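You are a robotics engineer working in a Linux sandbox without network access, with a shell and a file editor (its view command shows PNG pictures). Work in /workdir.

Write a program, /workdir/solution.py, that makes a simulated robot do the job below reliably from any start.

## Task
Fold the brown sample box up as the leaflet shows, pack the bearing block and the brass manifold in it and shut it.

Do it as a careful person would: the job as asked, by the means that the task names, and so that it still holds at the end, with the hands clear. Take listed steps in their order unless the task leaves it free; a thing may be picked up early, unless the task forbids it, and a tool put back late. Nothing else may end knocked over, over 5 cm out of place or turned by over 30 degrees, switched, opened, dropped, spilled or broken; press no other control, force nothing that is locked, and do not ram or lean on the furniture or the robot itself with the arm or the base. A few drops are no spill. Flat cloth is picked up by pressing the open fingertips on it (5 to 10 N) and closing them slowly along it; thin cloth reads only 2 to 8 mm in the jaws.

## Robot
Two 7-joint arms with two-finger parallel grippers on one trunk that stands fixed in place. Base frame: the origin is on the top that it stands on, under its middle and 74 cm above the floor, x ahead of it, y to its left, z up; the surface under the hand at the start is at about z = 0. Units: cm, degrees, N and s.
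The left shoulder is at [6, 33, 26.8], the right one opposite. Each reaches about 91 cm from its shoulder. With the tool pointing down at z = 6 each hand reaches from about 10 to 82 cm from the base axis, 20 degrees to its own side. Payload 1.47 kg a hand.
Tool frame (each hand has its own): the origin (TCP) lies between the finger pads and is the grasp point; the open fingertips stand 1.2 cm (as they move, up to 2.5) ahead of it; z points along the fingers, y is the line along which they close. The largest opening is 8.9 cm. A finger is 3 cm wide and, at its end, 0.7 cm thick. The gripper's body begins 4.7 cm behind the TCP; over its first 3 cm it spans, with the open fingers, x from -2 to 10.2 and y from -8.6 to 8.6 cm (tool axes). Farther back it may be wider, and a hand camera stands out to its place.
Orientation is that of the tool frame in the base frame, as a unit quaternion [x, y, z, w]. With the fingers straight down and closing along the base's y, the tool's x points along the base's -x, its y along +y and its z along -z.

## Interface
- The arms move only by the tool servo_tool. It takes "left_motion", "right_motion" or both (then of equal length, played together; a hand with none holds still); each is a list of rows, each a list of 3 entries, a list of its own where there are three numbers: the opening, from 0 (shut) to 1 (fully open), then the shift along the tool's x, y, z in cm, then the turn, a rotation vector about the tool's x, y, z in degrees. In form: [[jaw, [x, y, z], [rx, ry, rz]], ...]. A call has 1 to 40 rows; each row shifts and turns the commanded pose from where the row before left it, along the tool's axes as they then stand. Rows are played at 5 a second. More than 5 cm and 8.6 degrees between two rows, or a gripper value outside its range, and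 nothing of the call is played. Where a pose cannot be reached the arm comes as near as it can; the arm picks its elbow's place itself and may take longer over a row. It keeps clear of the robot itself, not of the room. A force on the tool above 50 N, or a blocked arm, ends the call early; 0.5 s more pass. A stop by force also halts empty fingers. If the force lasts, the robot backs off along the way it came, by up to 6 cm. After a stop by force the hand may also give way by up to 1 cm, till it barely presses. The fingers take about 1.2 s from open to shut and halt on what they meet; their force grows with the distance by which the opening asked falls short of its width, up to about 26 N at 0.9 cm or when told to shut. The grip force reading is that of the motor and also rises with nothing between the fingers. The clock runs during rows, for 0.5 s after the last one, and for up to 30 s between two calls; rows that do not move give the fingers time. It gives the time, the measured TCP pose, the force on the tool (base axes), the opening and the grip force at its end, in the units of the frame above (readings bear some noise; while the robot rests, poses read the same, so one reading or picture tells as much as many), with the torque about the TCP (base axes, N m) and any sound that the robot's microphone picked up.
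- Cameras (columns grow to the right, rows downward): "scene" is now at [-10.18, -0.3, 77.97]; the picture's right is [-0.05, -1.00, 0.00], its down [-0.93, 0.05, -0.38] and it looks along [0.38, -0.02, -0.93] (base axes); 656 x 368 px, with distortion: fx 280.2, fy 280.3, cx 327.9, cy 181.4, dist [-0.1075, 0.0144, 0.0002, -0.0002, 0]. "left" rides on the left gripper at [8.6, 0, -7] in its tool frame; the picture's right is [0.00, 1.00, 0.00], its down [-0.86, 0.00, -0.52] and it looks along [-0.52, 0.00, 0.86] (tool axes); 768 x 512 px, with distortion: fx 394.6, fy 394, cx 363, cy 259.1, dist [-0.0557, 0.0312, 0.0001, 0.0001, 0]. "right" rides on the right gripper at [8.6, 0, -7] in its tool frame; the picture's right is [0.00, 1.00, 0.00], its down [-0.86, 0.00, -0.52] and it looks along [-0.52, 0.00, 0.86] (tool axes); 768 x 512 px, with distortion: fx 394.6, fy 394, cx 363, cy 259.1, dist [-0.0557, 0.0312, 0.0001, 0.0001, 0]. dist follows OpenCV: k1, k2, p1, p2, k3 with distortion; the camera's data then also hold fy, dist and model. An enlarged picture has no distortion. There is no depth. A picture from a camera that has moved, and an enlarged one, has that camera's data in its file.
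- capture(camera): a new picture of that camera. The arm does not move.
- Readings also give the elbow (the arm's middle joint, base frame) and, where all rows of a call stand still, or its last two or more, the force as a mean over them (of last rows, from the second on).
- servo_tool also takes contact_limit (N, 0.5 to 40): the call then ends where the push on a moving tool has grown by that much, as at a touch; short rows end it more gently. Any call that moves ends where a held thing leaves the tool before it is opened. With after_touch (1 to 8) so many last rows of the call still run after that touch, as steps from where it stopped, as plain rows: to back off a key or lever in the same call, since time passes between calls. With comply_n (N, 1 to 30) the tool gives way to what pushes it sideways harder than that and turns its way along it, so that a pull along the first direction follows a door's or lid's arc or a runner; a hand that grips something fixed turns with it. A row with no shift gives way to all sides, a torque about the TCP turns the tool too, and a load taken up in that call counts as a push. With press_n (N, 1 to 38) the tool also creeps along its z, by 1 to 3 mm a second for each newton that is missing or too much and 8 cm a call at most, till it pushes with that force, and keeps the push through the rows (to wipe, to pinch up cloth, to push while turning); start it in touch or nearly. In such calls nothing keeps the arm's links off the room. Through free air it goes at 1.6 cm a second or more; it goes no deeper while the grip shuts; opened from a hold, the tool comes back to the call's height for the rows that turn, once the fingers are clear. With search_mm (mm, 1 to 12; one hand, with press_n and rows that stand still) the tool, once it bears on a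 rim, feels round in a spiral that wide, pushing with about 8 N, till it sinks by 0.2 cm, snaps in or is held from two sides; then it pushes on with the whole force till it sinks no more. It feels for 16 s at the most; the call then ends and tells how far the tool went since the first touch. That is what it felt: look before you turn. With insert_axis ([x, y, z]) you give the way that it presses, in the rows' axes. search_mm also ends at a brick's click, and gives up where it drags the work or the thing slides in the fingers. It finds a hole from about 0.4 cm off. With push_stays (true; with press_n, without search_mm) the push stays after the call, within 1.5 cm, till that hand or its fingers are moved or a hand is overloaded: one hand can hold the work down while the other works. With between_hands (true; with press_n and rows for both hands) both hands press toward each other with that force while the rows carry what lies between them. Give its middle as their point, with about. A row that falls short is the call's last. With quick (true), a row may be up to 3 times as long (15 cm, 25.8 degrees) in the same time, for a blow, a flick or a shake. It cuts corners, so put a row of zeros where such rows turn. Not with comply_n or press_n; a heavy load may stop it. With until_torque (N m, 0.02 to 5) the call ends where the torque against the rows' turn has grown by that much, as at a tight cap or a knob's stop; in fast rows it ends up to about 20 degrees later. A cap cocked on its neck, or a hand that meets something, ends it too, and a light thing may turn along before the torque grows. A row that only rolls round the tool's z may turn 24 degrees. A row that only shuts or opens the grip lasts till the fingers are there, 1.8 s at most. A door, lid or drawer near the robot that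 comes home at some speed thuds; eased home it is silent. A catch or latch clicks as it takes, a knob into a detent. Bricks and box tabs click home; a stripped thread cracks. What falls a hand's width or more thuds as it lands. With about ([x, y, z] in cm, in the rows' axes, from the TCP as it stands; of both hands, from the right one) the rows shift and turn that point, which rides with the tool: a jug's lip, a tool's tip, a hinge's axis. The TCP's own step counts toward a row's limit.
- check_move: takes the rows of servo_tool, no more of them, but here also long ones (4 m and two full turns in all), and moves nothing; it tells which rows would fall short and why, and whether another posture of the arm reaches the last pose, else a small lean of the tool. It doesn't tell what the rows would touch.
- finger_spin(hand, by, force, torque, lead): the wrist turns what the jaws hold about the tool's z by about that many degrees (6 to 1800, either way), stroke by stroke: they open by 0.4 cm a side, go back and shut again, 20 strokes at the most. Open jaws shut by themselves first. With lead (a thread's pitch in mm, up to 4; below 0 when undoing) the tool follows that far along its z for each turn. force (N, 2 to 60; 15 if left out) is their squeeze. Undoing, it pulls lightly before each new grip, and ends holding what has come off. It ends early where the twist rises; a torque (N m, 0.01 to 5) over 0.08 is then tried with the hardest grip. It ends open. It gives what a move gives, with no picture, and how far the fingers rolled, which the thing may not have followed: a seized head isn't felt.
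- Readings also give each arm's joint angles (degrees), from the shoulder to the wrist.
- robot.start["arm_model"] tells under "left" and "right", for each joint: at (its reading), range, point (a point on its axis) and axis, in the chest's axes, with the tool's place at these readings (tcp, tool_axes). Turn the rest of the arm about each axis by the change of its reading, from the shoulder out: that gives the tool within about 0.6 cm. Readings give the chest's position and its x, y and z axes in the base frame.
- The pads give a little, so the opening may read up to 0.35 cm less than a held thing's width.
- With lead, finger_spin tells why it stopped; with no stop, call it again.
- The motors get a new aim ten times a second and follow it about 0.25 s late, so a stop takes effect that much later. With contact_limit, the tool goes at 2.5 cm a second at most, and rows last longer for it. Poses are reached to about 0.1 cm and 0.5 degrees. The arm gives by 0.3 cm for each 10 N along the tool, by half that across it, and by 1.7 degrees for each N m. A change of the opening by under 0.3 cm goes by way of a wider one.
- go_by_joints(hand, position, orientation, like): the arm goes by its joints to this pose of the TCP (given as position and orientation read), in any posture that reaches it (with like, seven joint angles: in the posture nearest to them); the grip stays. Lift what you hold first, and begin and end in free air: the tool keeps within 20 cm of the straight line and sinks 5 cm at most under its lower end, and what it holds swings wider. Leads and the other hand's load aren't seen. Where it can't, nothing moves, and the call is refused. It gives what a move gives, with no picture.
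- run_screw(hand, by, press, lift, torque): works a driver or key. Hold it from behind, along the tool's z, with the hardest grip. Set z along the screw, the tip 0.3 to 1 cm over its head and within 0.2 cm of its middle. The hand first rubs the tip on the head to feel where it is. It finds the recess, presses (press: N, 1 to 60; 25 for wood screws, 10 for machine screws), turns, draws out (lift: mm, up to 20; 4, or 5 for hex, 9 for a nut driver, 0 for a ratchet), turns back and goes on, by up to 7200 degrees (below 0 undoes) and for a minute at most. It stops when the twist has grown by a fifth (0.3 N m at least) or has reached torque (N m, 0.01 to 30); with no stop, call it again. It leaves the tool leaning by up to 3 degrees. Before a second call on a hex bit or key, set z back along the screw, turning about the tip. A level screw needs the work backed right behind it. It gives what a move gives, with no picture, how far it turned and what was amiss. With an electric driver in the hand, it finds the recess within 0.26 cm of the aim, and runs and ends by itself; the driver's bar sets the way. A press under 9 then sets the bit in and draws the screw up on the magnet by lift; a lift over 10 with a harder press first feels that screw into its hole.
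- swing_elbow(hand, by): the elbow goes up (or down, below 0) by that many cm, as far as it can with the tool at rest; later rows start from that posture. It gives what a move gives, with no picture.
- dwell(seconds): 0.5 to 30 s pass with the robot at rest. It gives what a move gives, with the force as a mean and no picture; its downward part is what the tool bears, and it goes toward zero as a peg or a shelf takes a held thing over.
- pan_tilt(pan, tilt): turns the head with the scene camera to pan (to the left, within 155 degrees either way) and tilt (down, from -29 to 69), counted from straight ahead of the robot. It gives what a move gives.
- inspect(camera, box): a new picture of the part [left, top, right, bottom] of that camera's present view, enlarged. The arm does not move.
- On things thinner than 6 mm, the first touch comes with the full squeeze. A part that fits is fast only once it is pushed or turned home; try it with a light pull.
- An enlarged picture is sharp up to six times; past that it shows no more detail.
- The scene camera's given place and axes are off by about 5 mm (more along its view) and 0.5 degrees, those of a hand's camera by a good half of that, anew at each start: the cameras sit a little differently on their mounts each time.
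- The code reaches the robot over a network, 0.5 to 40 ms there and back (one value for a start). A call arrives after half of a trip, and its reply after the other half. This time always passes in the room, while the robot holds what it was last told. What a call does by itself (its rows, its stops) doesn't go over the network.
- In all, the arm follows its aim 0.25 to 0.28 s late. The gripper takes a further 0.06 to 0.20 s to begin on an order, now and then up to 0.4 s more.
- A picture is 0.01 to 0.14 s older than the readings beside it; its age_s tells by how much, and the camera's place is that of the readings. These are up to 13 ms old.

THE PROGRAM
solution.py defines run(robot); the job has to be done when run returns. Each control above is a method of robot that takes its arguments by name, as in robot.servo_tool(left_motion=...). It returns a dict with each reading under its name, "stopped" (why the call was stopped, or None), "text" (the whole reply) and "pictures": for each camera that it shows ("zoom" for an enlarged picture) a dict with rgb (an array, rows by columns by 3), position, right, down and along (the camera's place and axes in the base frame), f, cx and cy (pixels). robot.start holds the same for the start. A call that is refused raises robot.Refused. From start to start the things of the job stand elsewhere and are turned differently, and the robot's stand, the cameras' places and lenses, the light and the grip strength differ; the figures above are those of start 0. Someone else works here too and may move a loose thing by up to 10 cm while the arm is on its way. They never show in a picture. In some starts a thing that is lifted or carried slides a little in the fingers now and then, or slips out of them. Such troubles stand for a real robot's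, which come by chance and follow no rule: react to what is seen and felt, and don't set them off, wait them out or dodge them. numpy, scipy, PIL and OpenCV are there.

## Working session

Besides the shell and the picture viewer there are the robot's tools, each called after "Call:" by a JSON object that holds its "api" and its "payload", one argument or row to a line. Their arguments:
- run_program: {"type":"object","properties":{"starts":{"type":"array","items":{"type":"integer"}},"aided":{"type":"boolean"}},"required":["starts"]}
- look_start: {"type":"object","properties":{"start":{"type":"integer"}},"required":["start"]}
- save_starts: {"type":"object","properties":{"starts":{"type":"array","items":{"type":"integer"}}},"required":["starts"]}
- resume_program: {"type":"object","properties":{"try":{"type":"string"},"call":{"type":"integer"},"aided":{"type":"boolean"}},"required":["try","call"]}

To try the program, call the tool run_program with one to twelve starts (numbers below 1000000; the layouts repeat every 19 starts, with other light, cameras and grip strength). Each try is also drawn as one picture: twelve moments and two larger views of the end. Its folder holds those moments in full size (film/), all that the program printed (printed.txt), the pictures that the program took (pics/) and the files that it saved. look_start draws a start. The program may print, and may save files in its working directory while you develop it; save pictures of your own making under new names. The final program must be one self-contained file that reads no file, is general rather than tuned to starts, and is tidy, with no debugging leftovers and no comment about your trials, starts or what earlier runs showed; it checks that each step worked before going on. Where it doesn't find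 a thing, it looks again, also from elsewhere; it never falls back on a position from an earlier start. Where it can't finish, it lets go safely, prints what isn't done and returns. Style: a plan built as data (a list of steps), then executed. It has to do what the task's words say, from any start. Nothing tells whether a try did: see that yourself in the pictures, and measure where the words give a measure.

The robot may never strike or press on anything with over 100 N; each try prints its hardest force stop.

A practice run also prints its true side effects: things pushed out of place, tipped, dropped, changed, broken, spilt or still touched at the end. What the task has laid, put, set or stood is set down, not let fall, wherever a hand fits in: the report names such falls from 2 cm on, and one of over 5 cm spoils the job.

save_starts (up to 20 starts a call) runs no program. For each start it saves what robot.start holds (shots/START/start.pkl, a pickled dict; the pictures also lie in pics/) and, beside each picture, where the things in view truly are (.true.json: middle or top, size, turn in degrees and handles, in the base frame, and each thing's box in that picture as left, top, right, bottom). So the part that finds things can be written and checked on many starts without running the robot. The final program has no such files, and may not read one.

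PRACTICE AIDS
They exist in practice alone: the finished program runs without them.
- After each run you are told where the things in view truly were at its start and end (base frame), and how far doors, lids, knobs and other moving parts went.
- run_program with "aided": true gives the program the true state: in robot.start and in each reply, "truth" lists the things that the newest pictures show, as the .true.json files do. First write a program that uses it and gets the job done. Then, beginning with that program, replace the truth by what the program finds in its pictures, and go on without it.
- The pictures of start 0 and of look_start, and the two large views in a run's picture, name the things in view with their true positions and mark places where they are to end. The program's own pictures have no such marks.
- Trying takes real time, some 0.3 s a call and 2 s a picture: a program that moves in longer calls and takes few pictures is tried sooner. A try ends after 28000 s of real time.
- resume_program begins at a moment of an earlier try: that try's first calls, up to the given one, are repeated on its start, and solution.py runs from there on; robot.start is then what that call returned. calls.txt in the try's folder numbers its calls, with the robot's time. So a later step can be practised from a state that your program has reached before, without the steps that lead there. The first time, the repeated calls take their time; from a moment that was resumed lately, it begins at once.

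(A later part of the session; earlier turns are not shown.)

```bash
cd /workdir/dev; cat lib1.py; cat kin0.py
```

```text
import cv2, numpy as np, time, pickle
from scipy.spatial.transform import Rotation as Rot
np.set_printoptions(precision=2,suppress=True,linewidth=160)
LOG=open('log.txt','w')
def log(*a): print(*a,file=LOG,flush=True)
def unit(v):
    v=np.asarray(v,float); return v/np.linalg.norm(v)
def Rz(a): return Rot.from_euler('z',a,degrees=True).as_matrix()
def Rax(ax,a): return Rot.from_rotvec(unit(ax)*np.radians(a)).as_matrix()
def frame(z,x):
    z=unit(z); x=np.asarray(x,float); x=unit(x-z*(x@z)); return np.column_stack([x,np.cross(z,x),z])
def hv(a): return np.array([np.cos(np.radians(a)),np.sin(np.radians(a)),0])
def down(cam_az,lean=0,toward=0):
    """tool down, camera at azimuth cam_az, its body leaning by lean towards azimuth toward"""
    return Rax(hv(toward+90),lean)@frame([0,0,-1],hv(cam_az))
def sind(a): return np.sin(np.radians(a))
def cosd(a): return np.cos(np.radians(a))
TIP=np.array([0,0,2.45])
HANDS=('left','right')
class Bot:
    def __init__(s,robot):
        s.r=robot; s.last=robot.start; s.cmd={}
        s.jaw={h:min(1,max(0,robot.start[h+'_gripper_width']/8.89)) for h in HANDS}
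        s.arm={h:Arm(robot.start,h) for h in HANDS}
        for h in HANDS:
            if s.jaw[h]<0.02: s.jaw[h]=0.
            s.sync(h,np.linalg.norm(s.F(h))>4)
        s.o=np.zeros(3); s.B=np.eye(3); s.k=0; s.old={}
    def setbox(s,c,yaw): s.o=np.array([c[0],c[1],0.]); s.B=Rz(yaw); s.yaw=yaw
    def W(s,p,R,pt=TIP): 
        Q=s.B@R; return s.o+s.B@np.asarray(p,float)-Q@np.asarray(pt,float),Q
    def sync(s,h,load=False):
        p,R=s.pose(h)
        if load: p=p-s.F(h)*0.03
        s.cmd[h]=(p,R)
    def pose(s,h): return np.array(s.last[h+'_position'],float),Rot.from_quat(s.last[h+'_orientation']).as_matrix()
    def F(s,h): return np.array(s.last[h+'_contact_force'])
    def q(s,h): return np.array(s.last[h+'_joint angles'])
    def rows(s,h,way,step=4.0,turn=8.0):
        p,R=s.cmd[h]; out=[]
        for w in way:
            q,Q=np.asarray(w[0],float),w[1]; j=w[2] if len(w)>2 and w[2] is not None else s.jaw[h]
            rv=Rot.from_matrix(R.T@Q).as_rotvec()
            n=max(1,int(np.ceil(max(np.linalg.norm(q-p)/step,np.degrees(np.linalg.norm(rv))/turn)-1e-6)))
            d=(q-p)/n; dR=Rot.from_rotvec(rv/n).as_matrix()
            for i in range(n):
                out.append([float(j),(R.T@d).tolist(),np.degrees(rv/n).tolist()]); R=R@dR
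            p=q; s.jaw[h]=j
        s.cmd[h]=(p,R)
        return out
    def both(s,ways,step=4.0,turn=8.0,rest=0,**kw):
        rows={h:s.rows(h,w,step,turn) for h,w in ways.items()}
        n=max(len(r) for r in rows.values())+rest
        for h in rows: rows[h]+=[[float(s.jaw[h]),[0,0,0],[0,0,0]]]*(n-len(rows[h]))
        for i in range(0,n,40):
            s.last=s.r.servo_tool(**{h+'_motion':r[i:i+40] for h,r in rows.items()},**kw)
            extra=[l for l in s.last['text'].split('\n') if not l.startswith(('time','left_','right_','chest','head','left joints','right joints','stops so far'))]
            if extra: log('   >>',' | '.join(extra)[:330])
            if 'out of reach' in s.last['text'] or 'passed its limit' in s.last['text']:
                for h in rows: s.sync(h); s.show(h,'ABORT',True)
                s.angles(' '.join(list(rows)+['scene'])); raise RuntimeError('abort')
            if s.last['stopped']:
                for h in rows: s.sync(h)
                break
        for h in rows:
            if 'press_n' in kw or 'comply_n' in kw: s.sync(h,True)
        return s.last
    def move(s,h,way,step=4.0,turn=8.0,**kw): return s.both({h:way},step,turn,**kw)
    def shift(s,h,d,step=4.0,**kw): p,R=s.cmd[h]; return s.move(h,[(p+s.B@np.array(d,float),R)],step,**kw)
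    def goto(s,h,p,R,like=None):
        if like is None:
            like,e=s.arm[h].natural(p,R)
            if e>0.1: log('IK fails',p,e)
        s.last=s.r.go_by_joints(hand=h,position=[float(a) for a in p],orientation=Rot.from_matrix(R).as_quat().tolist(),like=[float(a) for a in like])
        s.cmd[h]=(np.array(p,float),R)
        if s.last['stopped']: log('STOP',h,s.last['stopped']); s.sync(h)
    def grip(s,h,j): return s.move(h,[(*s.cmd[h],j)])
    def show(s,h,tag='',q=False):
        p,R=s.pose(h); c,C=s.cmd[h]
        log(tag,h[0],'t',s.last['time'],'tip',s.B.T@(p+R@TIP-s.o),'err',s.B.T@(p-c),'%.1f'%np.degrees(Rot.from_matrix(R.T@C).magnitude()),'F',s.B.T@s.F(h),'w',s.last[h+'_gripper_width'],s.q(h).round().astype(int) if q else '')
    def pic(s,cam,name=None,box=None):
        r=s.r.capture(camera=cam) if box is None else s.r.inspect(camera=cam,box=box)
        p=r['pictures'][cam if box is None else 'zoom']; s.seen=r
        if name:
            cv2.imwrite(name+'.png',p['rgb'][:,:,::-1]); pickle.dump(dict(p,truth=r.get('truth')),open(name+'.pkl','wb'))
        return p
    def truth(s,r=None):
        return {t['name'].replace('brown sample ',''):t for t in (r or s.seen).get('truth',[])}
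    def angles(s,cam='scene',tag='',update=False):
        T={}
        for c in cam.split(): s.k+=1; s.pic(c,'p%02d'%s.k); T.update(s.truth())
        b=T.get('box')
        if b and update: s.setbox(b['centre'],b['yaw'])
        log('  [%d]'%s.k,tag,b and (b['centre'],b['yaw'],b['tilt']),' '.join('%s=%g'%(''.join(w[0] for w in k[4:].split()),t['now']) for k,t in T.items() if 'now' in t and k.startswith('box') and abs(t['now']-s.old.get(k,0))>0.35))
        s.old.update({k:t['now'] for k,t in T.items() if 'now' in t and abs(t['now']-s.old.get(k,0))>0.35})
        return T
class Arm:
    def __init__(s,start,h):
        m=start['arm_model'][h]; s.h=h
        c=np.array([0,0,26.8])
        s.at=np.array(m['at']); s.lim=np.array(m['range']); s.pt=np.array(m['point'])+c
        s.ax=np.array([unit(a) for a in m['axis']]); s.tcp=np.array(m['tcp'])+c
        s.R=Rot.from_matrix(np.array(m['tool_axes']).T).as_matrix()
    def fk(s,q):
        R=np.eye(3); t=np.zeros(3); P=np.empty((7,3)); A=np.empty((7,3))
        Q=Rot.from_rotvec(s.ax*np.radians(np.asarray(q)-s.at)[:,None]).as_matrix()
        for i in range(7):
            P[i]=R@s.pt[i]+t; A[i]=R@s.ax[i]
            R=R@Q[i]; t=P[i]-R@s.pt[i]
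        return R@s.tcp+t,R@s.R,P,A
    def ik(s,p,R,q,it=60):
        q=np.array(q,float)
        for _ in range(it):
            t,Q,P,A=s.fk(q)
            e=np.r_[p-t,20*Rot.from_matrix(R@Q.T).as_rotvec()]
            if np.linalg.norm(e)<0.02: break
            J=np.vstack([np.cross(A,t-P).T,20*A.T])
            free=np.ones(7)
            for _ in range(3):
                Jf=J*free; d=np.degrees(Jf.T@np.linalg.solve(Jf@Jf.T+2*np.eye(6),e))
                d*=min(1,20/max(abs(d).max(),1e-9))
                hit=((q+d<s.lim[:,0]+2)&(d<0))|((q+d>s.lim[:,1]-2)&(d>0))
                if not (hit&(free>0)).any(): break
                free[hit]=0
            q=np.clip(q+d,s.lim[:,0]+2,s.lim[:,1]-2)
        return q,np.linalg.norm(e)
    def best(s,p,R,ref,n=25):
        rng=np.random.default_rng(0); out=[]
        for i in range(n):
            q0=np.array(ref,float) if i==0 else np.array([rng.uniform(-90,90),rng.uniform(-50,50),rng.uniform(-60,60),rng.uniform(60,150),rng.uniform(-170,170),rng.uniform(-60,120),rng.uniform(-170,170)])
            q,e=s.ik(np.array(p,float),R,q0)
            if e<0.1 and s.fk(q)[2][3][2]>35: out.append((np.abs(q-ref).sum(),q))
        return min(out,key=lambda a:a[0])[1] if out else None
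    def natural(s,p,R):
        """posture with the elbow up, in the plane of the wrist"""
        w=np.array(p)-R[:,2]*24.7; sg=s.ax[0][2]
        bear=np.degrees(np.arctan2(w[1]-s.pt[0][1],w[0]-s.pt[0][0]))
        best=None
        for q7 in (-120,0,120):
            q0=np.array([sg*bear,-10,0,120,0,70,q7]); q,e=s.ik(np.array(p,float),R,q0)
            c=e*1000+np.abs(q-q0)[:6].sum()
            if best is None or c<best[0]: best=(c,q,e)
        return best[1],best[2]
```

```bash
cd /workdir/dev; cat prim.py; cat e18.py; cat e12.py
```

```text
OPEN=8.89
def tipz(w): return -3.0+np.sqrt(5.5**2-(0.49*w-0.81)**2)
def give(R,F):
    z=R[:,2]; F=np.asarray(F,float); a=(F@z)*z
    return 0.03*a+0.06*(F-a)
def padpt(R,out,w):
    """tip of the pad of the finger that lies towards 'out'"""
    return np.array([0,np.sign(R[:,1]@out)*w/2,tipz(w)])
def rise(b,h,z=24):
    p,R=b.cmd[h]
    if p[2]<z: b.move(h,[(p-R[:,2]*6,R),(np.r_[(p-R[:,2]*6)[:2],max(z,(p-R[:,2]*6)[2])],R)])
    b.sync(h) if 0 else None
def lean_on(b,h,N):
    for k in range(6):
        F=b.F(h); e=np.array([0,0,N])-F
        if k and abs(e[2])<2 and np.hypot(*e[:2])<2: break
        p,Q=b.cmd[h]; b.move(h,[(p-e*[0.045,0.045,0.027],Q)],0.3,rest=3)
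    b.show(h,'hold %d'%k)
def hold(b,h,xy,R,N=30,go=True):
    low=np.array([xy[0],xy[1],0.29+1.4*abs(R[2,0])])
    if go: b.goto(h,*b.W(low-R[:,2]*20,R))
    b.move(h,[(*b.W(low-R[:,2]*8,R),0),b.W(low-R[:,2]*1.0,R),b.W(low,R),b.W(low-[0,0,0.2],R)],rest=3)
    lean_on(b,h,N)
def wall(b,h,hinge,out,L,cam,top=130,secs=0,go=True,w=4.0,side=0,lap=1.6,back=(),upd=None):
    """raise the flap whose hinge passes 'hinge', lying towards azimuth 'out'"""
    o=hv(out); R=down(out+cam,6,out); pt=padpt(R,o,w); H=np.array([hinge[0],hinge[1],0.]); Z=np.array([0,0,1.])
    P=lambda d,z:b.W(H+o*d+Z*z,R,pt)
    push=lambda:b.F(h)@b.B@o
    def at():
        p,Q=b.pose(h); v=b.B.T@(p+Q@pt-b.o)-H; return np.array([v@o,v[2]])
    if go: b.goto(h,*P(L+0.7,22))
    b.move(h,[(*P(L+0.8,3),w/OPEN)])
    for k in range(4):
        b.move(h,[P(L+0.8,0.5),P(L+0.7,0.04),P(L+0.1,0.04),P(L-0.45,0.04)],rest=3); d=L-0.45; log('   touch',at(),push())
        d-=min(0.8,(12-push())*0.062); b.move(h,[P(d,0.04)],rest=2); log('   push',at(),push())
        b.move(h,[P(d-(L-0.7)*(1-cosd(a)),0.04+(L-0.28)*sind(a)) for a in range(5,51,5)],rest=3); log('   lift',at(),push()); f=push(); b.angles(h,'lifted')
        b.move(h,[P(L+0.9,(L-0.28)*sind(50))]); upd(b,h) if upd else b.angles(h,'released',update=True)
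        if f>2: break
    H=H+side*hv(out+90); r=L-lap
    b.move(h,[P(L+0.9,0.35)])
    b.move(h,[P(L*cosd(a),0.15+L*sind(a)-lap) for a in range(22,90,6)]); b.show(h,'90')
    def A(a):
        Q=down(out+cam,6+max(0,a-130)*0.5,out); return b.W(H+o*(r*cosd(a)+0.15*sind(a))+Z*(0.15+r*sind(a)-0.15*cosd(a)),Q,pt)
    def ang():
        v=at()-[0,0.15]; return np.degrees(np.arctan2(v[1],v[0])+np.arcsin(0.15/np.linalg.norm(v)))-2
    c=top+2; b.move(h,[A(a) for a in np.linspace(90,c,9)],rest=3)
    for k in range(4):
        if ang()>top-1: break
        c+=1.3*(top-ang()); b.move(h,[A(c)],rest=3)
    b.show(h,'top %d %.1f'%(k,ang())); b.angles(h,'top')
    b.last=b.r.dwell(seconds=secs)
    b.move(h,[A(a) for a in np.linspace(c,top*0.6-18,9)],rest=1); b.angles(h,'rest')
    pin=padpt(R,-o,w); I=lambda a:b.W(H+o*(r*cosd(a)-0.15*sind(a))+Z*(0.15+r*sind(a)),R,pin)
    for bk in back:
        b.move(h,[I(100),I(90),I(bk)],rest=3); b.angles(h,'back %d'%bk)
        b.move(h,[I(100)],rest=1); b.angles(h,'rest')
    p,Q=b.cmd[h]; b.move(h,[(p+[0,0,5],Q)])
def ear(b,h,s,e,alpha,cam,top=150,go=False,r=4.0,secs=5,lean=22):
    piv=np.array([s*8.8,e*7.85,0])
    def P(a,z,off=0):
        R=down(cam,np.interp(a,[40,90,140],[lean,0,-8]),90-90*s)
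        d=np.array([-s*sind(a),e*cosd(a),0]); m=np.array([-s*cosd(a),-e*sind(a),0])
        sup=1.5*abs(R[:,0]@m)+np.interp(a,[40,90,140],[0.75,1.2,0.8])*abs(R[:,1]@m)+0.15+off
        return b.W(piv+r*d-sup*m+[0,0,z],R)
    if go: b.goto(h,*P(-20,20,1))
    b.move(h,[(*P(-20,8,0.7),0),P(-20,0.9,0.7)])
    b.move(h,[P(a,0.9) for a in np.linspace(-20,40,9)],rest=1); b.show(h,'ear40'); b.angles(h)
    b.move(h,[P(a,0.9+np.clip((a-40)/50,0,1)*0.7) for a in np.linspace(45,top,16)],rest=2); b.show(h,'ear'); b.angles(h,'top'); b.last=b.r.dwell(seconds=secs)
    b.move(h,[P(a,1.6) for a in np.linspace(top,95,6)]+[P(95,1.6,1),P(95,9,1)]); b.angles(h,'rest')

def carry(b,h,c,yaw,w,to,yaw2,zto=0):
    R=down(yaw); R2=down(yaw2); z=tipz(w)+0.15; j=(w+2.5)/OPEN
    b.goto(h,np.array([c[0],c[1],22]),R)
    b.move(h,[(np.array([c[0],c[1],z]),R,j)]); b.grip(h,0); b.move(h,[],rest=2); b.show(h,'gripped')
    b.move(h,[(np.array([c[0],c[1],z+8]),R),(np.array([to[0],to[1],z+8]),R2),(np.array([to[0],to[1],z+zto+0.5]),R2),(np.array([to[0],to[1],z+zto]),R2)],rest=1); b.show(h,'set')
    b.grip(h,(w+1.2)/OPEN); b.move(h,[(np.array([to[0],to[1],22]),R2)])
def upright(b,h,s,y,cam):
    R=down(cam); sup=1.5*abs(R[0,0])+1.2*abs(R[0,1])
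    P=lambda x,z:b.W([s*(x+sup),y,z],R)
    b.move(h,[P(11.5,8),P(11.5,2.2),P(10.2,2.2),P(8.7,2.2)],rest=4); b.angles(h,'upright')
    b.move(h,[P(10.5,2.2),P(10.5,9)]); b.angles(h,'rest')
def stroke(b,h,hinge,out,L,cam,N=7,top=40,w=4.0,go=False,edge=None):
    o=hv(out); R=down(out+cam,6,out); pt=padpt(R,o,w); H=np.array([hinge[0],hinge[1],0.]); Z=np.array([0,0,1.])
    P=lambda d,z:b.W(H+o*d+Z*z,R,pt)
    push=lambda:b.F(h)@b.B@o
    def at():
        p,Q=b.pose(h); v=b.B.T@(p+Q@pt-b.o)-H; return np.array([v@o,v[2]])
    if go: b.goto(h,*P(L+0.7,22))
    b.move(h,[(*P(L+0.8,3),w/OPEN)])
    for k in range(4):
        b.move(h,[P(L+0.8,0.5),P(L+0.7,0.04),P(L+0.1,0.04),P(L-0.3,0.04)],rest=3); d=L-0.3; log('   touch',at(),push())
        d-=min(0.8,(N-push())*0.062); b.move(h,[P(d,0.04)],rest=2); log('   push',at(),push())
        r=L-N*0.062
        b.move(h,[P(d-r*(1-cosd(a)),0.04+(L-0.28)*sind(a)) for a in np.linspace(0,top,13)[1:]],rest=3); log('   lift',at(),b.B.T@b.F(h)); f=push(); b.angles(h,'lifted')
        b.move(h,[P(L+0.9,(L-0.28)*sind(top))]); b.angles(h,'released',update=True)
        if f>1.2: break
def sidelift(b,h,s,e,x,rad,cam,N=6,top=35,w=7.0,lean=15,go=False,toe=0):
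    """raise the chain at the front (e=-1) or back (e=1) by its side edge at s*x, rad from the hinge"""
    out=90-90*s+toe*s*e; o=hv(out); R=down(out+cam,lean,out); pt=padpt(R,o,w)
    P=lambda d,a,z=0:b.W(np.array([s*x,e*(8.15+rad*cosd(a)),z+rad*sind(a)])+o*d,R,pt)
    push=lambda:b.F(h)@b.B@o
    def at():
        p,Q=b.pose(h); return b.B.T@(p+Q@pt-b.o)
    if go: b.goto(h,*P(0.8,0,22))
    b.move(h,[(*P(0.8,0,3),w/OPEN)])
    for k in range(3):
        b.move(h,[P(0.8,0,0.5),P(0.7,0,0.04),P(0.1,0,0.04),P(-0.3,0,0.04)],rest=3); d=-0.3; log('   touch',at(),b.B.T@b.F(h))
        d-=min(0.8,(N-push())*0.062); b.move(h,[P(d,0,0.04)],rest=2); log('   push',at(),b.B.T@b.F(h))
        b.move(h,[P(d,a,0.04) for a in np.linspace(0,top,11)[1:]],rest=3); log('   lift',at(),b.B.T@b.F(h)); f=push(); b.angles(h,'lifted')
        b.move(h,[P(2,top)]); b.angles(h,'released',update=True)
        if f>1.2: break
def chain(b,h,hinge,out,C,cam,top=90,lap=1.2,w=4.0,lean=10,secs=4):
    o=hv(out); R=down(out+cam,lean,out); pt=padpt(R,o,w); H=np.array([hinge[0],hinge[1],0.]); Z=np.array([0,0,1.])
    P=lambda d,z:b.W(H+o*d+Z*z,R,pt)
    b.move(h,[P(C+1.8,3),P(C+1.6,0.1),P(C-0.1,0.1)],rest=2); b.show(h,'at')
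    a0=np.degrees(np.arcsin(lap/C))
    for lo,hi in ((a0,30),(30,60),(60,top)):
        b.move(h,[P(C*cosd(a)-0.15,0.1+C*sind(a)-lap) for a in np.linspace(lo,hi,8)[1:]],rest=2); b.show(h,hi); b.angles(h)
    b.last=b.r.dwell(seconds=secs)
    b.move(h,[P(C*cosd(a)+0.5,C*sind(a)-lap) for a in np.linspace(top,40,6)]); b.angles(h,'rest')
def rollover(b,h,cam=0):
    def Pz(T,w,lean):
        R=down(cam,lean,-90); return (*b.W([0,T[0],T[1]],R,padpt(R,hv(90),w)+(0)),w/OPEN)
    w=6
    b.move(h,[Pz((-18.5,11),w,15),Pz((-18.5,6.5),w,15)]); b.angles(h,'before')
    C=10.0
    b.move(h,[Pz((-8.15-C*cosd(a)-0.9,C*sind(a)),w,15) for a in np.linspace(45,90,9)],rest=2); b.show(h,'up'); b.angles(h)
    def T(be,r=4.1):
        piv=np.array([-8.15+0.7*sind(be/2),5.7+0.7*cosd(be/2)]); u=np.array([sind(be),cosd(be)]); n=np.array([-cosd(be),sind(be)])
        return piv+r*u+0.15*n-np.array([0.65*max(0,cosd(be)),0])
    for lo,hi in ((0,45),(45,75),(75,95)):
        b.move(h,[Pz(T(be),w,15) for be in np.linspace(lo,hi,6)[1:]],rest=2); b.show(h,hi); b.angles(h)
    for be,lean in ((105,15),(120,12),(135,8),(150,4),(162,0)):
        t=T(be,3.8); w=(t[0]+8.45)/cosd(lean)
        b.move(h,[Pz(t,w,lean)],rest=3); b.show(h,be); b.angles(h)
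    R=down(cam); b.move(h,[(*b.W([0,-7.8,2.2],R),0)],rest=8); b.show(h,'pinch'); b.angles(h)
    b.grip(h,2.5/OPEN); b.move(h,[b.W([0,-7.8,12],R)]); b.angles(h+' scene','rest')

def unhold(b,h,to):
    p,R=b.cmd[h]; b.move(h,[(p-R[:,2]*1.5+[0,0,.3],R)],0.4); b.sync(h); p,R=b.cmd[h]
    b.move(h,[(p-R[:,2]*10,R),b.W(to,b.B.T@R)])
def roll2(b,h,cam=0):
    u=lambda a:np.array([-cosd(a),sind(a)])
    def knee(th,ga): return np.array([-8.15,0.15])+5.55*u(th)+0.7*u((th+ga)/2)
    def Pz(T,w,lean):
        R=down(cam,lean,-90); return (*b.W([0,T[0],T[1]],R,padpt(R,hv(90),w)),w/OPEN)
    def T(th,ga,r):
        return knee(th,ga)+r*u(ga)+0.15*u(ga-90)-np.array([0.65*np.clip((180-ga)/10,0,1),0])
    w=8; lean=5
    b.move(h,[Pz((-17.5,12),w,lean),Pz((-16.5,8.2),w,lean)]); b.angles(h,'before')
    path=[(50,68,4.4),(68,95,4.4),(74,120,4.4),(76,140,4.4),(78,160,4.4),(81,180,4.4)]
    for p,q in zip(path,path[1:]):
        b.move(h,[Pz(T(*(np.array(p)+(np.array(q)-p)*t)),w,lean) for t in np.linspace(0,1,6)[1:]],rest=2); b.show(h,q); b.angles(h)
    for ga in (197,214,231,246):
        t=np.array([-7.46,5.65 if ga>205 else 6])+4.55*u(ga)+0.15*u(ga-90); w=(t[0]+8.6)
        b.move(h,[Pz(t,w,0)],rest=2); b.show(h,t); b.angles(h)
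    b.shift(h,[0,0,0.25],rest=2); b.show(h,'ease')
    def G(w,lean,z):
        R=down(cam,lean,-90); return (*b.W([0,-8.3,z],R,padpt(R,hv(-90),w)),0)
    z=1.5
    for lean in (3,6,9,3,0,3,6):
        w=b.last[h+'_gripper_width']; b.move(h,[G(max(1,w-0.5),lean,z)],turn=2,rest=2); b.show(h,lean); b.angles(h)
        if b.last[h+'_gripper_width']<1.2: break
    b.move(h,[G(1,0,z)],turn=2,rest=2); b.show(h,'pinch'); b.angles(h)
    b.shift(h,[0,0,-0.5],0.25,rest=2); b.show(h,'press'); b.angles(h)
    b.grip(h,3/OPEN); b.grip(h,3/OPEN); R=down(cam); b.move(h,[b.W([0,-7.8,12],R)]); b.angles(h+' scene','rest')
def roll3(b,h,cam=0,cam2=0):
    u=lambda a:np.array([-cosd(a),sind(a)])
    def knee(th,ga): return np.array([-8.15,0.15])+5.55*u(th)+0.7*u(th+np.clip(ga-th-25,(ga-th)/2,95))
    R=down(cam,5,-90); sup=1.5*abs(R[1,0])+0.65*abs(R[1,1])
    def T(th,ga,r):
        t=knee(th,ga)+r*u(ga)+0.15*u(ga-90)+np.array([sup*np.clip((ga-180)/15,-1,1),0])
        return b.W([0,t[0],t[1]],R)
    b.move(h,[(*b.W([0,-18,12],R),0),b.W([0,-17,8],R)]); b.angles(h,'before')
    path=[(50,68,4.4),(68,95,4.4),(74,120,4.4),(77,140,4.3),(80,160,4.1),(84,180,4.0),(88,200,4.0),(89,220,4.2),(89,240,4.3)]
    for p,q in zip(path,path[1:]):
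        b.move(h,[T(*(np.array(p)+(np.array(q)-p)*t)) for t in np.linspace(0,1,6)[1:]],rest=2); b.show(h,q); b.angles(h)
    b.last=b.r.dwell(seconds=3)
    b.move(h,[T(89,225,4.3),T(89,210,4.3),T(88,195,4.5),b.W([0,-2,8],R),b.W([0,-5,11],R)]); b.angles(h,'rest')
    R=down(cam2); 
    def J(y,z,w): return (*b.W([0,y,z],R,padpt(R,hv(-90),w)),max(0,w/OPEN))
    b.move(h,[J(-13.5,10,6.8),J(-13.5,2.9,6.8)]); b.angles(h,'round')
    b.move(h,[J(-8.3-5.6*cosd(a),min(3.3,5.55*sind(a)-1.1),6.8) for a in np.linspace(45,89,9)],rest=2); b.show(h,'wall'); b.angles(h)
    for ga,z in ((200,3.2),(210,2.5),(220,1.8),(230,1.2),(240,0.7),(250,0.6),(260,1.0),(268,1.5)):
        e=np.array([-7.52,6.0])+5.2*u(ga)+0.15*u(ga-90); w=e[0]+8.35-0.35
        p,Q,j=J(-8.35,z,w+0.25); b.move(h,[(p,Q,w/OPEN)],0.4,rest=2); b.show(h,ga); b.angles(h)
    p,Q,j=J(-8.3,1.6,1); b.move(h,[(p,Q,0)],rest=4); b.show(h,'pinch'); b.angles(h)
    b.shift(h,[0,0,-0.8],0.25,rest=2); b.show(h,'press'); b.angles(h)
    b.shift(h,[0,0,0.4],0.25); b.grip(h,3/OPEN); b.grip(h,3/OPEN); b.move(h,[b.W([0,-7.8,12],R)]); b.angles(h+' scene','rest')
def roll4(b,h,cam=0):
    def J(y,z,w,lean,sq=0):
        R=down(cam,lean,-90); return (*b.W([0,y,z],R,padpt(R,hv(-90),w)),max(0,(w-sq)/OPEN))
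    b.move(h,[J(-13.5,11,8.6,7),J(-13.5,4.0,8.6,7)]); b.angles(h,'round')
    b.move(h,[J(-8.3-5.6*cosd(a),np.interp(a,[45,89],[4.0,4.7]),np.interp(a,[45,89],[8.6,7]),7) for a in np.linspace(45,89,9)],rest=2); b.show(h,'wall'); b.angles(h)
    b.move(h,[J(-8.35,4.7,6,7),J(-8.35,4.7,5.5,7,0.7)],rest=3); b.show(h,'squeeze'); b.angles(h)
    for z,lean,w in ((3.7,6,5.45),(2.7,5,5.2),(1.8,4,4.6),(1.0,3,3.8),(0.45,2,2.8),(0.45,0,2.0),(1.0,0,1.4),(1.6,0,1.0)):
        b.move(h,[J(-8.35,z,w,lean,0.5)],0.3,rest=2); b.show(h,z); b.angles(h)
    b.grip(h,0); b.show(h,'pinch'); b.angles(h)
    b.shift(h,[0,0,-0.8],0.25,rest=2); b.show(h,'press'); b.angles(h)
    b.shift(h,[0,0,0.4],0.25); b.grip(h,3/OPEN); b.grip(h,3/OPEN); b.angles(h,'open'); b.move(h,[b.W([0,-7.8,12],down(cam))]); b.angles(h+' scene','rest')
def strip(b,g,x=0,N=12):
    R=down(0,30,-90); low=np.array([x,-7.85,5.85+0.33])
    b.move(g,[(*b.W(low-R[:,2]*8,R),0),b.W(low+[0,0,1],R),b.W(low,R),b.W(low-[0,0,0.2],R)],rest=3); lean_on(b,g,N)
def lidpose(b,bw,ps,r,lam=25):
    t=np.array([8.15,0.15])+5.55*np.array([cosd(bw),sind(bw)])+r*np.array([cosd(ps),sind(ps)])+0.15*np.array([sind(ps),-cosd(ps)])
    e=0.65*np.array([cosd(lam),-sind(lam)]); n=np.array([sind(ps),-cosd(ps)])
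    t=t+e*np.clip(e@n*8,-1,1)
    return b.W([0,t[0],t[1]],down(0,lam,90))
def lidframe(b,cam):
    T=b.angles(cam); yaw=T['box']['yaw'] if 'box' in T else b.yaw; c=np.array(T['box lid']['centre']); log('   lid',c,T.get('box',{}).get('centre'),T.get('box',{}).get('tilt'))
    b.setbox(c-21.1*hv(yaw+90),yaw)
def swing(b,a,back=0):
    Q=Rax([1,0,0],-a); R=Q@down(90,37,-90)
    return b.W(np.array([0,8.15,0.15])+Q@np.array([8.65,-6.65,1.85])-R[:,2]*back,R)
def run(robot):
    b=Bot(robot); g='right'; h='left'; b.angles(g,update=True)
    unhold(b,h,[0,14,14]); b.move(h,[b.W([4,40,20],down(45))])
    R=down(90); b.move(g,[(*b.W([8.65,0,9],R),3/OPEN),b.W([8.65,0,2],R)]); b.grip(g,0)
    b.move(g,[b.W([8.65,0,2.05],R),b.W([7.9,-13,2.05],R)],2.0); b.grip(g,3/OPEN); b.grip(g,3/OPEN); b.shift(g,[0,0,7]); b.angles(g,update=True)
    b.move(g,[swing(b,0,8),swing(b,0)]); b.grip(g,0); b.show(g,'pinch',True)
    b.move(g,[swing(b,a) for a in np.linspace(0,45,8)],rest=1); b.show(g,45,True); b.angles('scene')
    b.move(g,[swing(b,a) for a in np.linspace(45,88,8)],rest=10); b.show(g,88,True); b.angles('scene')
    b.move(g,[swing(b,a) for a in np.linspace(88,48,7)]); b.grip(g,3/OPEN); b.grip(g,3/OPEN); b.move(g,[swing(b,48,9)]); lidframe(b,g+' scene')
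    Rh=down(0,15,-90); b.move(g,[(*b.W([2,19,16],down(45)),0)])
    hold(b,g,(0,19),Rh,go=False); lidframe(b,g)
    b.move(h,[b.W([8,36,14],down(90,6,0))])
    wall(b,h,(8.2,23.5),0,4.45,90,top=153,secs=6,go=False,lap=1.3,upd=lidframe)
    b.move(h,[b.W([6,34,12],down(90)),b.W([-12,34,12],down(90,6,180))]); lean_on(b,g,30)
    wall(b,h,(-8.2,23.5),180,4.45,-90,top=153,secs=6,go=False,lap=1.3,upd=lidframe)
    b.move(h,[b.W([-4,36,12],down(45)),b.W([0,36,9],down(0,6,90))]); lean_on(b,g,30)
    wall(b,h,(0,28.9),90,4.5,-90,top=95,secs=1,go=False,lap=1.3,upd=lidframe)
    b.move(h,[b.W([4,40,18],down(0,6,90))]); unhold(b,g,[2,19,18]); lidframe(b,h+' scene')
def run(robot):
    b=Bot(robot); h='left'; b.angles(h+' scene',update=True)
    R=down(0,30,-90); low=np.array([0,-7.85,5.85+0.33]); g='right'
    b.goto(g,*b.W(low-R[:,2]*16,R))
    b.move(g,[(*b.W(low-R[:,2]*8,R),0),b.W(low+[0,0,1],R),b.W(low,R),b.W(low-[0,0,0.2],R)],rest=3); lean_on(b,g,12); b.angles(g)
    def S(bw,ps,r,lam=25):
        t=np.array([8.15,0.15])+5.55*np.array([cosd(bw),sind(bw)])+r*np.array([cosd(ps),sind(ps)])+0.15*np.array([sind(ps),-cosd(ps)])
        e=0.65*np.array([cosd(lam),-sind(lam)]); n=np.array([sind(ps),-cosd(ps)])
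        t=t+e*np.clip(e@n*8,-1,1)
        return b.W([0,t[0],t[1]],down(0,lam,90))
    b.move(h,[b.W([0,27,22],down(0,45,90)),b.W([0,22,11],down(0,45,90)),S(30,55,9,45)]); b.show(h,'at'); b.angles(h)
    b.move(h,[S(30+60*t,55+60*t,9+1.5*t,45-20*t) for t in np.linspace(0,1,11)[1:]],rest=2); b.show(h,'up'); b.show(g); b.angles(h+' scene')
    for lo,hi in ((115,140),(140,160),(160,170),(170,176),(176,180)):
        b.move(h,[S(90,a,np.interp(a,[115,180],[10.5,12])) for a in np.linspace(lo,hi,7)[1:]],rest=2); b.show(h,hi); b.angles(h+' '+g); log(b.last.get('heard'))
    b.shift(h,[0,0,-0.3],0.15,rest=10); b.show(h,'press'); b.angles(h); log(b.last.get('heard'))
    b.shift(h,[0,0,3],0.5); b.angles(h); b.shift(h,[0,10,15]); b.angles(h+' scene')
    b.shift(g,[0,-3,6]); b.last=b.r.dwell(seconds=5); b.angles(h+' scene')
```

```bash
cd /workdir; ls runs | tail -20; ls runs/052_start13 | head -80; tail -5 runs/052_start13/calls.txt; cat dev/sheet.py; cat dev/vis.py; ls start0 start0/pics
```

```text
038_start13
039_start13
040_start13
041_start13
042_start13
043_start13
044_start13
045_start13
046_start13
047_start13
048_start13
049_start13
050_start13
051_start10
051_start14
051_start16
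051_start5
051_start6
051_start8
052_start13
calls.txt
film
film.png
log.txt
p01.pkl
p01.png
p02.pkl
p02.png
p03.pkl
p03.png
p04.pkl
p04.png
p05.pkl
p05.png
p06.pkl
p06.png
p07.pkl
p07.png
p08.pkl
p08.png
p09.pkl
p09.png
p10.pkl
p10.png
p11.pkl
p11.png
p12.pkl
p12.png
p13.pkl
p13.png
p14.pkl
p14.png
p15.pkl
p15.png
p16.pkl
p16.png
p17.pkl
p17.png
p18.pkl
p18.png
p19.pkl
p19.png
p20.pkl
p20.png
p21.pkl
p21.png
pics
printed.txt
solution.py
311 454.5 s servo_tool
312 456.1 s servo_tool
313 458.1 s servo_tool
314 458.1 s capture
315 458.2 s capture
import sys,cv2,glob,os,numpy as np
d=max(glob.glob('/workdir/runs/*/'),key=os.path.getmtime)
a=sys.argv[1:]
if a and a[0].startswith('r'): d=glob.glob('/workdir/runs/%s_*/'%a[0][1:])[0]; a=a[1:]
ims=[]
for k in a:
    im=cv2.imread(d+('p%02d.png'%int(k) if k.isdigit() else k+'.png'))
    w=600 if len(a)<=4 else 450
    im=cv2.resize(im,(w,int(w*im.shape[0]/im.shape[1])),interpolation=cv2.INTER_AREA)
    im=cv2.copyMakeBorder(im,0,max(0,w*2//3-im.shape[0]),0,0,0)[:w*2//3]
    cv2.putText(im,k,(5,22),0,0.7,(0,255,255),2); ims.append(im)
n=2 if len(a)<=4 else 3
while len(ims)%n: ims.append(ims[0]*0)
cv2.imwrite('/workdir/v/a.png',np.vstack([np.hstack(ims[i:i+n]) for i in range(0,len(ims),n)]))
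import cv2, numpy as np, pickle
def project(p,X):
    X=np.asarray(X,float); d=X-p['position']
    z=d@p['along']; x=d@p['right']/z; y=d@p['down']/z
    if 'dist' in p:
        k1,k2,p1,p2,k3=p['dist']; r2=x*x+y*y; g=1+k1*r2+k2*r2*r2+k3*r2**3
        x,y=x*g+2*p1*x*y+p2*(r2+2*x*x),y*g+p1*(r2+2*y*y)+2*p2*x*y
    return np.stack([p['cx']+p['f']*x,p['cy']+p.get('fy',p['f'])*y],-1)
def rect(p,c,yaw,xr,yr,s,z=0.3):
    xs=np.arange(xr[0],xr[1],1/s); ys=np.arange(yr[1],yr[0],-1/s)
    X,Y=np.meshgrid(xs,ys); a=np.radians(yaw)
    W=np.stack([c[0]+X*np.cos(a)-Y*np.sin(a),c[1]+X*np.sin(a)+Y*np.cos(a),X*0+z],-1)
    uv=project(p,W).astype(np.float32)
    return cv2.remap(p['rgb'][:,:,::-1],uv[...,0],uv[...,1],cv2.INTER_CUBIC)
def grid(im,xr,yr,s,step=2):
    im=im.copy(); o=im.copy()
    for x in np.arange(np.ceil(xr[0]/step)*step,xr[1],step):
        u=int(round((x-xr[0])*s)); cv2.line(o,(u,0),(u,im.shape[0]),(255,255,255),1); cv2.putText(im,'%g'%x,(u+1,12),0,0.4,(0,255,255),1);cv2.putText(o,'%g'%x,(u+1,12),0,0.4,(0,255,255),1)
    for y in np.arange(np.ceil(yr[0]/step)*step,yr[1],step):
        v=int(round((yr[1]-y)*s)); cv2.line(o,(0,v),(im.shape[1],v),(255,255,255),1); cv2.putText(im,'%g'%y,(0,v-2),0,0.4,(0,255,255),1);cv2.putText(o,'%g'%y,(0,v-2),0,0.4,(0,255,255),1)
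    return cv2.addWeighted(im,0.75,o,0.25,0)
start0:
pics

start0/pics:
000_left.json
000_left.png
000_right.json
000_right.png
000_scene.json
000_scene.png
```

```bash
cd /workdir; python3 dev/sheet.py r052 20 21; tail -30 runs/052_start13/log.txt | cut -c1-200
```

```text
  [9]  ([26.3, -14.9, 4.5], 1.0, 32) rlw=20.9
   lid [25.9  5.2  0.1] [26.3, -14.9, 4.5] 32
90 l t 381.5 tip [ 6.5  23.47  3.53] err [ 0.13 -0.02  0.1 ] 0.5 F [ 3.88 -1.07  1.6 ] w 4.08 
top 1 154.2 l t 385.7 tip [ 3.43 23.49  2.2 ] err [ 0.   -0.    0.14] 0.3 F [1.71 0.57 3.1 ] w 4.02 
  [10] top ([26.3, -14.9, 4.5], 1.0, 32) rlw=155.4
  [11] rest ([26.3, -14.9, 4.5], 1.0, 32) rlw=92.5
hold 1 r t 400.5 tip [-0.06 18.92  0.28] err [0.29 0.48 1.06] 0.9 F [-1.31 -0.78 29.7 ] w 0.0 
   touch [4.52 0.09] 11.691237070754864
   push [4.49 0.08] 14.285605356230297
   lift [3.04 3.34] 10.09148075850464
  [12] lifted ([26.3, -14.9, 4.5], 1.0, 32) llw=44.9
  [13]  ([26.3, -14.9, 4.5], 1.0, 32) llw=18.5
   lid [26.   5.2  0.1] [26.3, -14.9, 4.5] 32
90 l t 413.2 tip [-6.62 23.44  3.45] err [-0.26 -0.06  0.02] 0.4 F [-4.71 -0.62  1.5 ] w 4.11 
top 1 154.1 l t 418.0 tip [-3.55 23.39  2.15] err [-0.13 -0.1   0.07] 0.3 F [-0.19  0.5   3.4 ] w 3.98 
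  [14] top ([26.3, -14.9, 4.5], 1.0, 32) llw=155.5 bw=32.2
  [15] rest ([26.3, -14.9, 4.5], 1.0, 32) llw=92.4
hold 1 r t 432.4 tip [-0.07 18.96  0.25] err [0.35 0.55 1.11] 1.0 F [-0.28  1.01 31.3 ] w 0.0 
   touch [4.32 0.06] 11.361613671264566
   push [4.31 0.06] 11.079111769154931
   lift [2.92 3.38] 8.700420188504332
  [16] lifted ([26.3, -14.9, 4.5], 1.0, 32) lf=45.2
  [17]  ([26.3, -14.9, 4.5], 1.0, 32) lf=18.7
   lid [26.   5.2  0.1] [26.3, -14.9, 4.5] 32
90 l t 443.9 tip [-0.16 27.15  3.48] err [-0.16  0.09 -0.  ] 0.3 F [1.4  5.98 2.9 ] w 4.03 
top 1 94.8 l t 448.2 tip [-0.17 26.68  3.51] err [-0.17  0.28  0.05] 1.0 F [ 2.02 12.77  2.4 ] w 3.9 
  [18] top ([26.3, -14.9, 4.5], 1.0, 32) lf=93.3
  [19] rest ([26.3, -14.9, 4.5], 1.0, 32) lf=53
  [21]  ([26.2, -15.3, 4.4], 1.0, 31) l=-0.3 lf=51.6 bw=31.2
   lid [25.8  4.8  0.2] [26.2, -15.3, 4.4] 31
```

View /workdir/runs/052_start13/film.png

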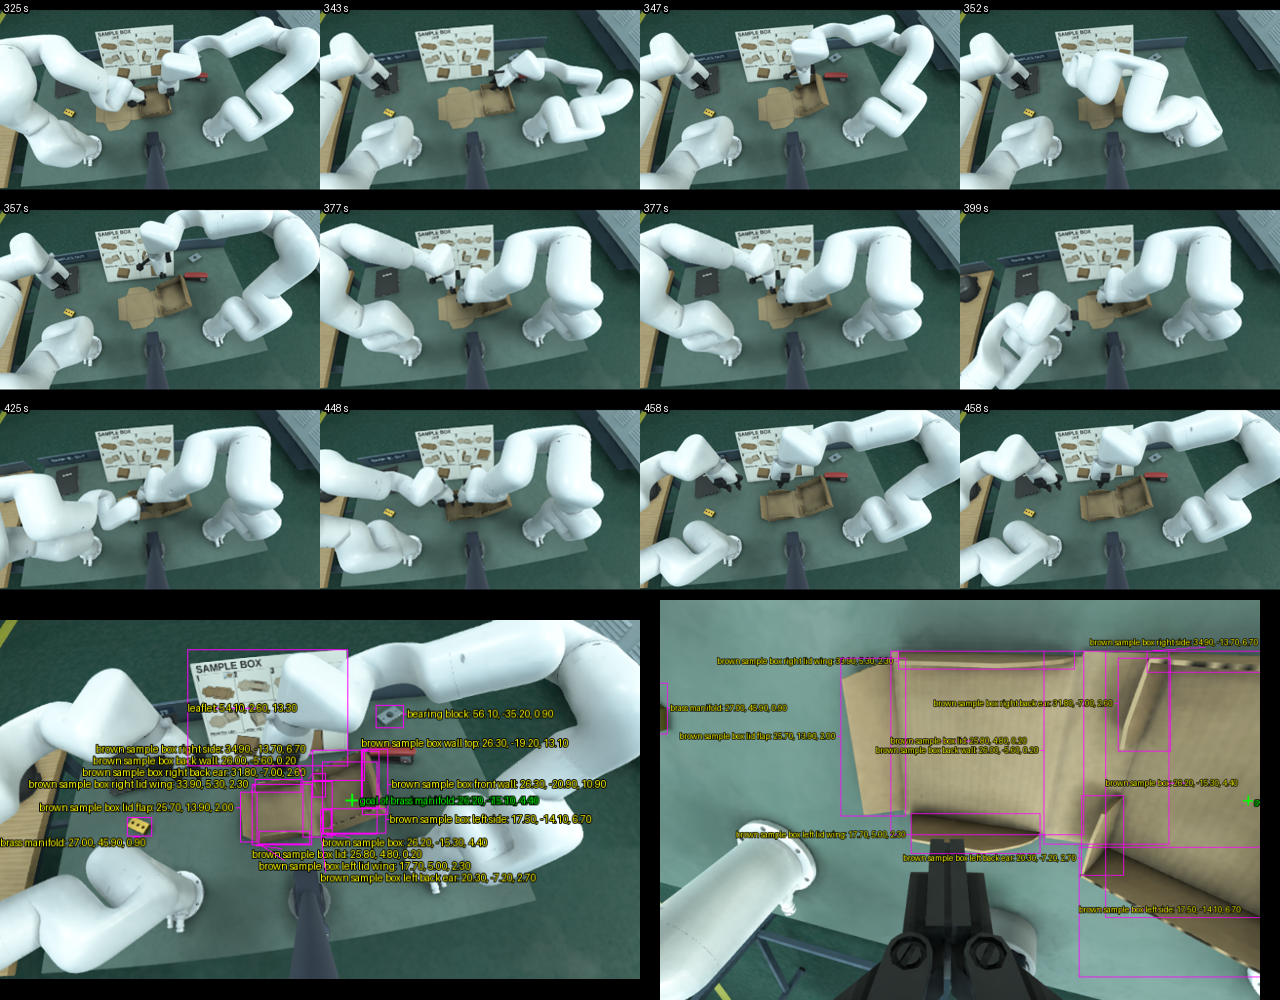

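View /workdir/start0/pics/000_scene.png

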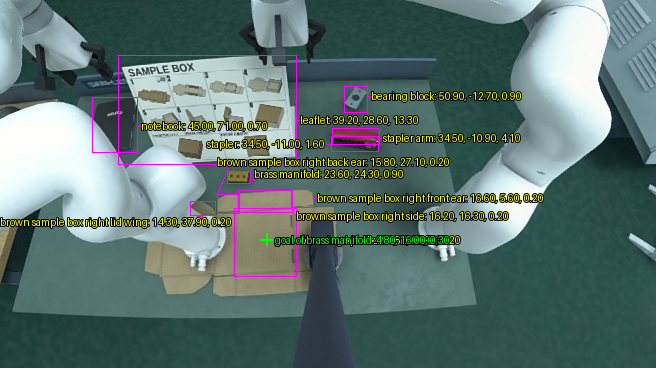

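```bash
cd /workdir; ls v; ls runs/001_* runs/002_* | head -60; python3 - <<'E'
import json,glob
t=json.load(open(glob.glob('/workdir/shots/13/pics/*scene.true.json')[0]))
for x in t['things']: print(x)
print([k for k in t])
E
```

```text
a.png
sheet0.png
sheet1.png
runs/002_start4:
calls.txt
film.png
leaf.png
leaf0.png
leaf1.png
leaf2.png
leaf3.png
leaf4.png
leaf5.png
printed.txt
solution.py
{'name': 'brown sample box', 'centre': [15.6, -2.5, 0.2], 'size': [17.3, 16.3, 0.3], 'yaw': 7.0, 'tilt': 0, 'foot_top_z': [0.0, 0.3], 'box': [282, 192, 358, 268]}
{'name': 'bearing block', 'centre': [56.1, -35.2, 0.9], 'size': [8.4, 4.4, 1.7], 'yaw': -60.0, 'tilt': 0, 'foot_top_z': [0.0, 1.7], 'box': [385, 87, 413, 109]}
{'name': 'brown sample box inside', 'top': [15.6, -2.4, 0.3], 'size': [14.6, 12.6], 'yaw': 7.0}
{'name': 'brass manifold', 'centre': [26.1, 29.0, 0.9], 'size': [6.0, 3.2, 1.7], 'yaw': -147.0, 'tilt': 0, 'foot_top_z': [0.0, 1.7], 'box': [190, 195, 213, 219]}
{'name': 'leaflet', 'centre': [44.9, 3.0, 13.3], 'size': [42.0, 19.3, 26.5], 'yaw': -92.0, 'tilt': 0, 'foot_top_z': [0.0, 26.5], 'box': [188, 56, 362, 175]}
{'name': 'brown sample box right back ear', 'centre': [25.6, 9.5, 0.2], 'handles': [[24.9, 11.7, 0.2]], 'moves': 'turns', 'axis': [0.99, 0.12, 0.0], 'pivot': [26.0, 6.6, 0.2], 'now': 0.0, 'shut_open': [90.0, 0.0], 'box': [259, 190, 283, 211]}
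{'name': 'stapler arm', 'centre': [39.5, -30.9, 4.1], 'handles': [[38.6, -34.9, 5.6]], 'moves': 'turns', 'axis': [0.97, -0.23, 0.0], 'pivot': [40.9, -25.3, 2.4], 'now': -0.0, 'shut_open': [0.0, 9.0], 'box': [378, 127, 427, 140]}
{'name': 'brown sample box right side', 'centre': [26.9, -1.1, 0.2], 'moves': 'turns', 'axis': [0.12, -0.99, 0.0], 'pivot': [24.2, -1.5, 0.2], 'now': -0.0, 'shut_open': [90.0, 0.0], 'box': [279, 176, 338, 207]}
{'name': 'brown sample box right front ear', 'centre': [28.2, -11.8, 0.2], 'handles': [[28.1, -14.1, 0.2]], 'moves': 'turns', 'axis': [-0.99, -0.12, 0.0], 'pivot': [27.9, -8.9, 0.2], 'now': -0.0, 'shut_open': [90.0, 0.0], 'box': [333, 174, 358, 192]}
{'name': 'brown sample box right lid wing', 'centre': [23.1, 20.2, 0.2], 'handles': [[24.7, 21.8, 0.2]], 'moves': 'turns', 'axis': [0.12, -0.99, 0.0], 'pivot': [21.1, 19.6, 0.2], 'now': 0.0, 'shut_open': [90.0, 0.0], 'box': [210, 202, 260, 227]}
{'name': 'stapler', 'centre': [39.5, -31.0, 1.6], 'size': [15.0, 3.8, 3.2], 'yaw': 77.0, 'tilt': 0, 'foot_top_z': [0.0, 3.2], 'box': [375, 135, 424, 149]}
{'name': 'brown sample box back wall', 'centre': [14.2, 8.3, 0.2], 'moves': 'turns', 'axis': [0.99, 0.12, 0.0], 'pivot': [14.6, 5.6, 0.2], 'now': -0.0, 'shut_open': [90.0, 0.0], 'box': [262, 207, 296, 274]}
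{'name': 'brown sample box inner wall', 'centre': [17.7, -19.5, 0.2], 'handles': [[17.9, -21.4, 0.2]], 'moves': 'turns', 'axis': [-0.99, -0.12, 0.0], 'pivot': [17.4, -16.8, 0.2], 'now': -0.0, 'shut_open': [90.0, 0.0], 'box': [361, 184, 398, 243]}
{'name': 'brown sample box wall top', 'centre': [17.3, -16.5, 0.2], 'moves': 'turns', 'axis': [-0.99, -0.12, 0.0], 'pivot': [17.3, -16.1, 0.2], 'now': -0.0, 'shut_open': [90.0, 0.0], 'box': [358, 188, 380, 244]}
{'name': 'brown sample box front wall', 'centre': [16.9, -13.4, 0.2], 'moves': 'turns', 'axis': [-0.99, -0.12, 0.0], 'pivot': [16.6, -10.6, 0.2], 'now': -0.0, 'shut_open': [90.0, 0.0], 'box': [340, 187, 379, 251]}
{'name': 'brown sample box lid', 'centre': [12.9, 18.6, 0.2], 'moves': 'turns', 'axis': [0.99, 0.12, 0.0], 'pivot': [13.9, 11.0, 0.2], 'now': 0.0, 'shut_open': [90.0, 0.0], 'box': [208, 213, 275, 290]}
['time_s', 'things']ls: cannot access 'runs/001_*': No such file or directory
```

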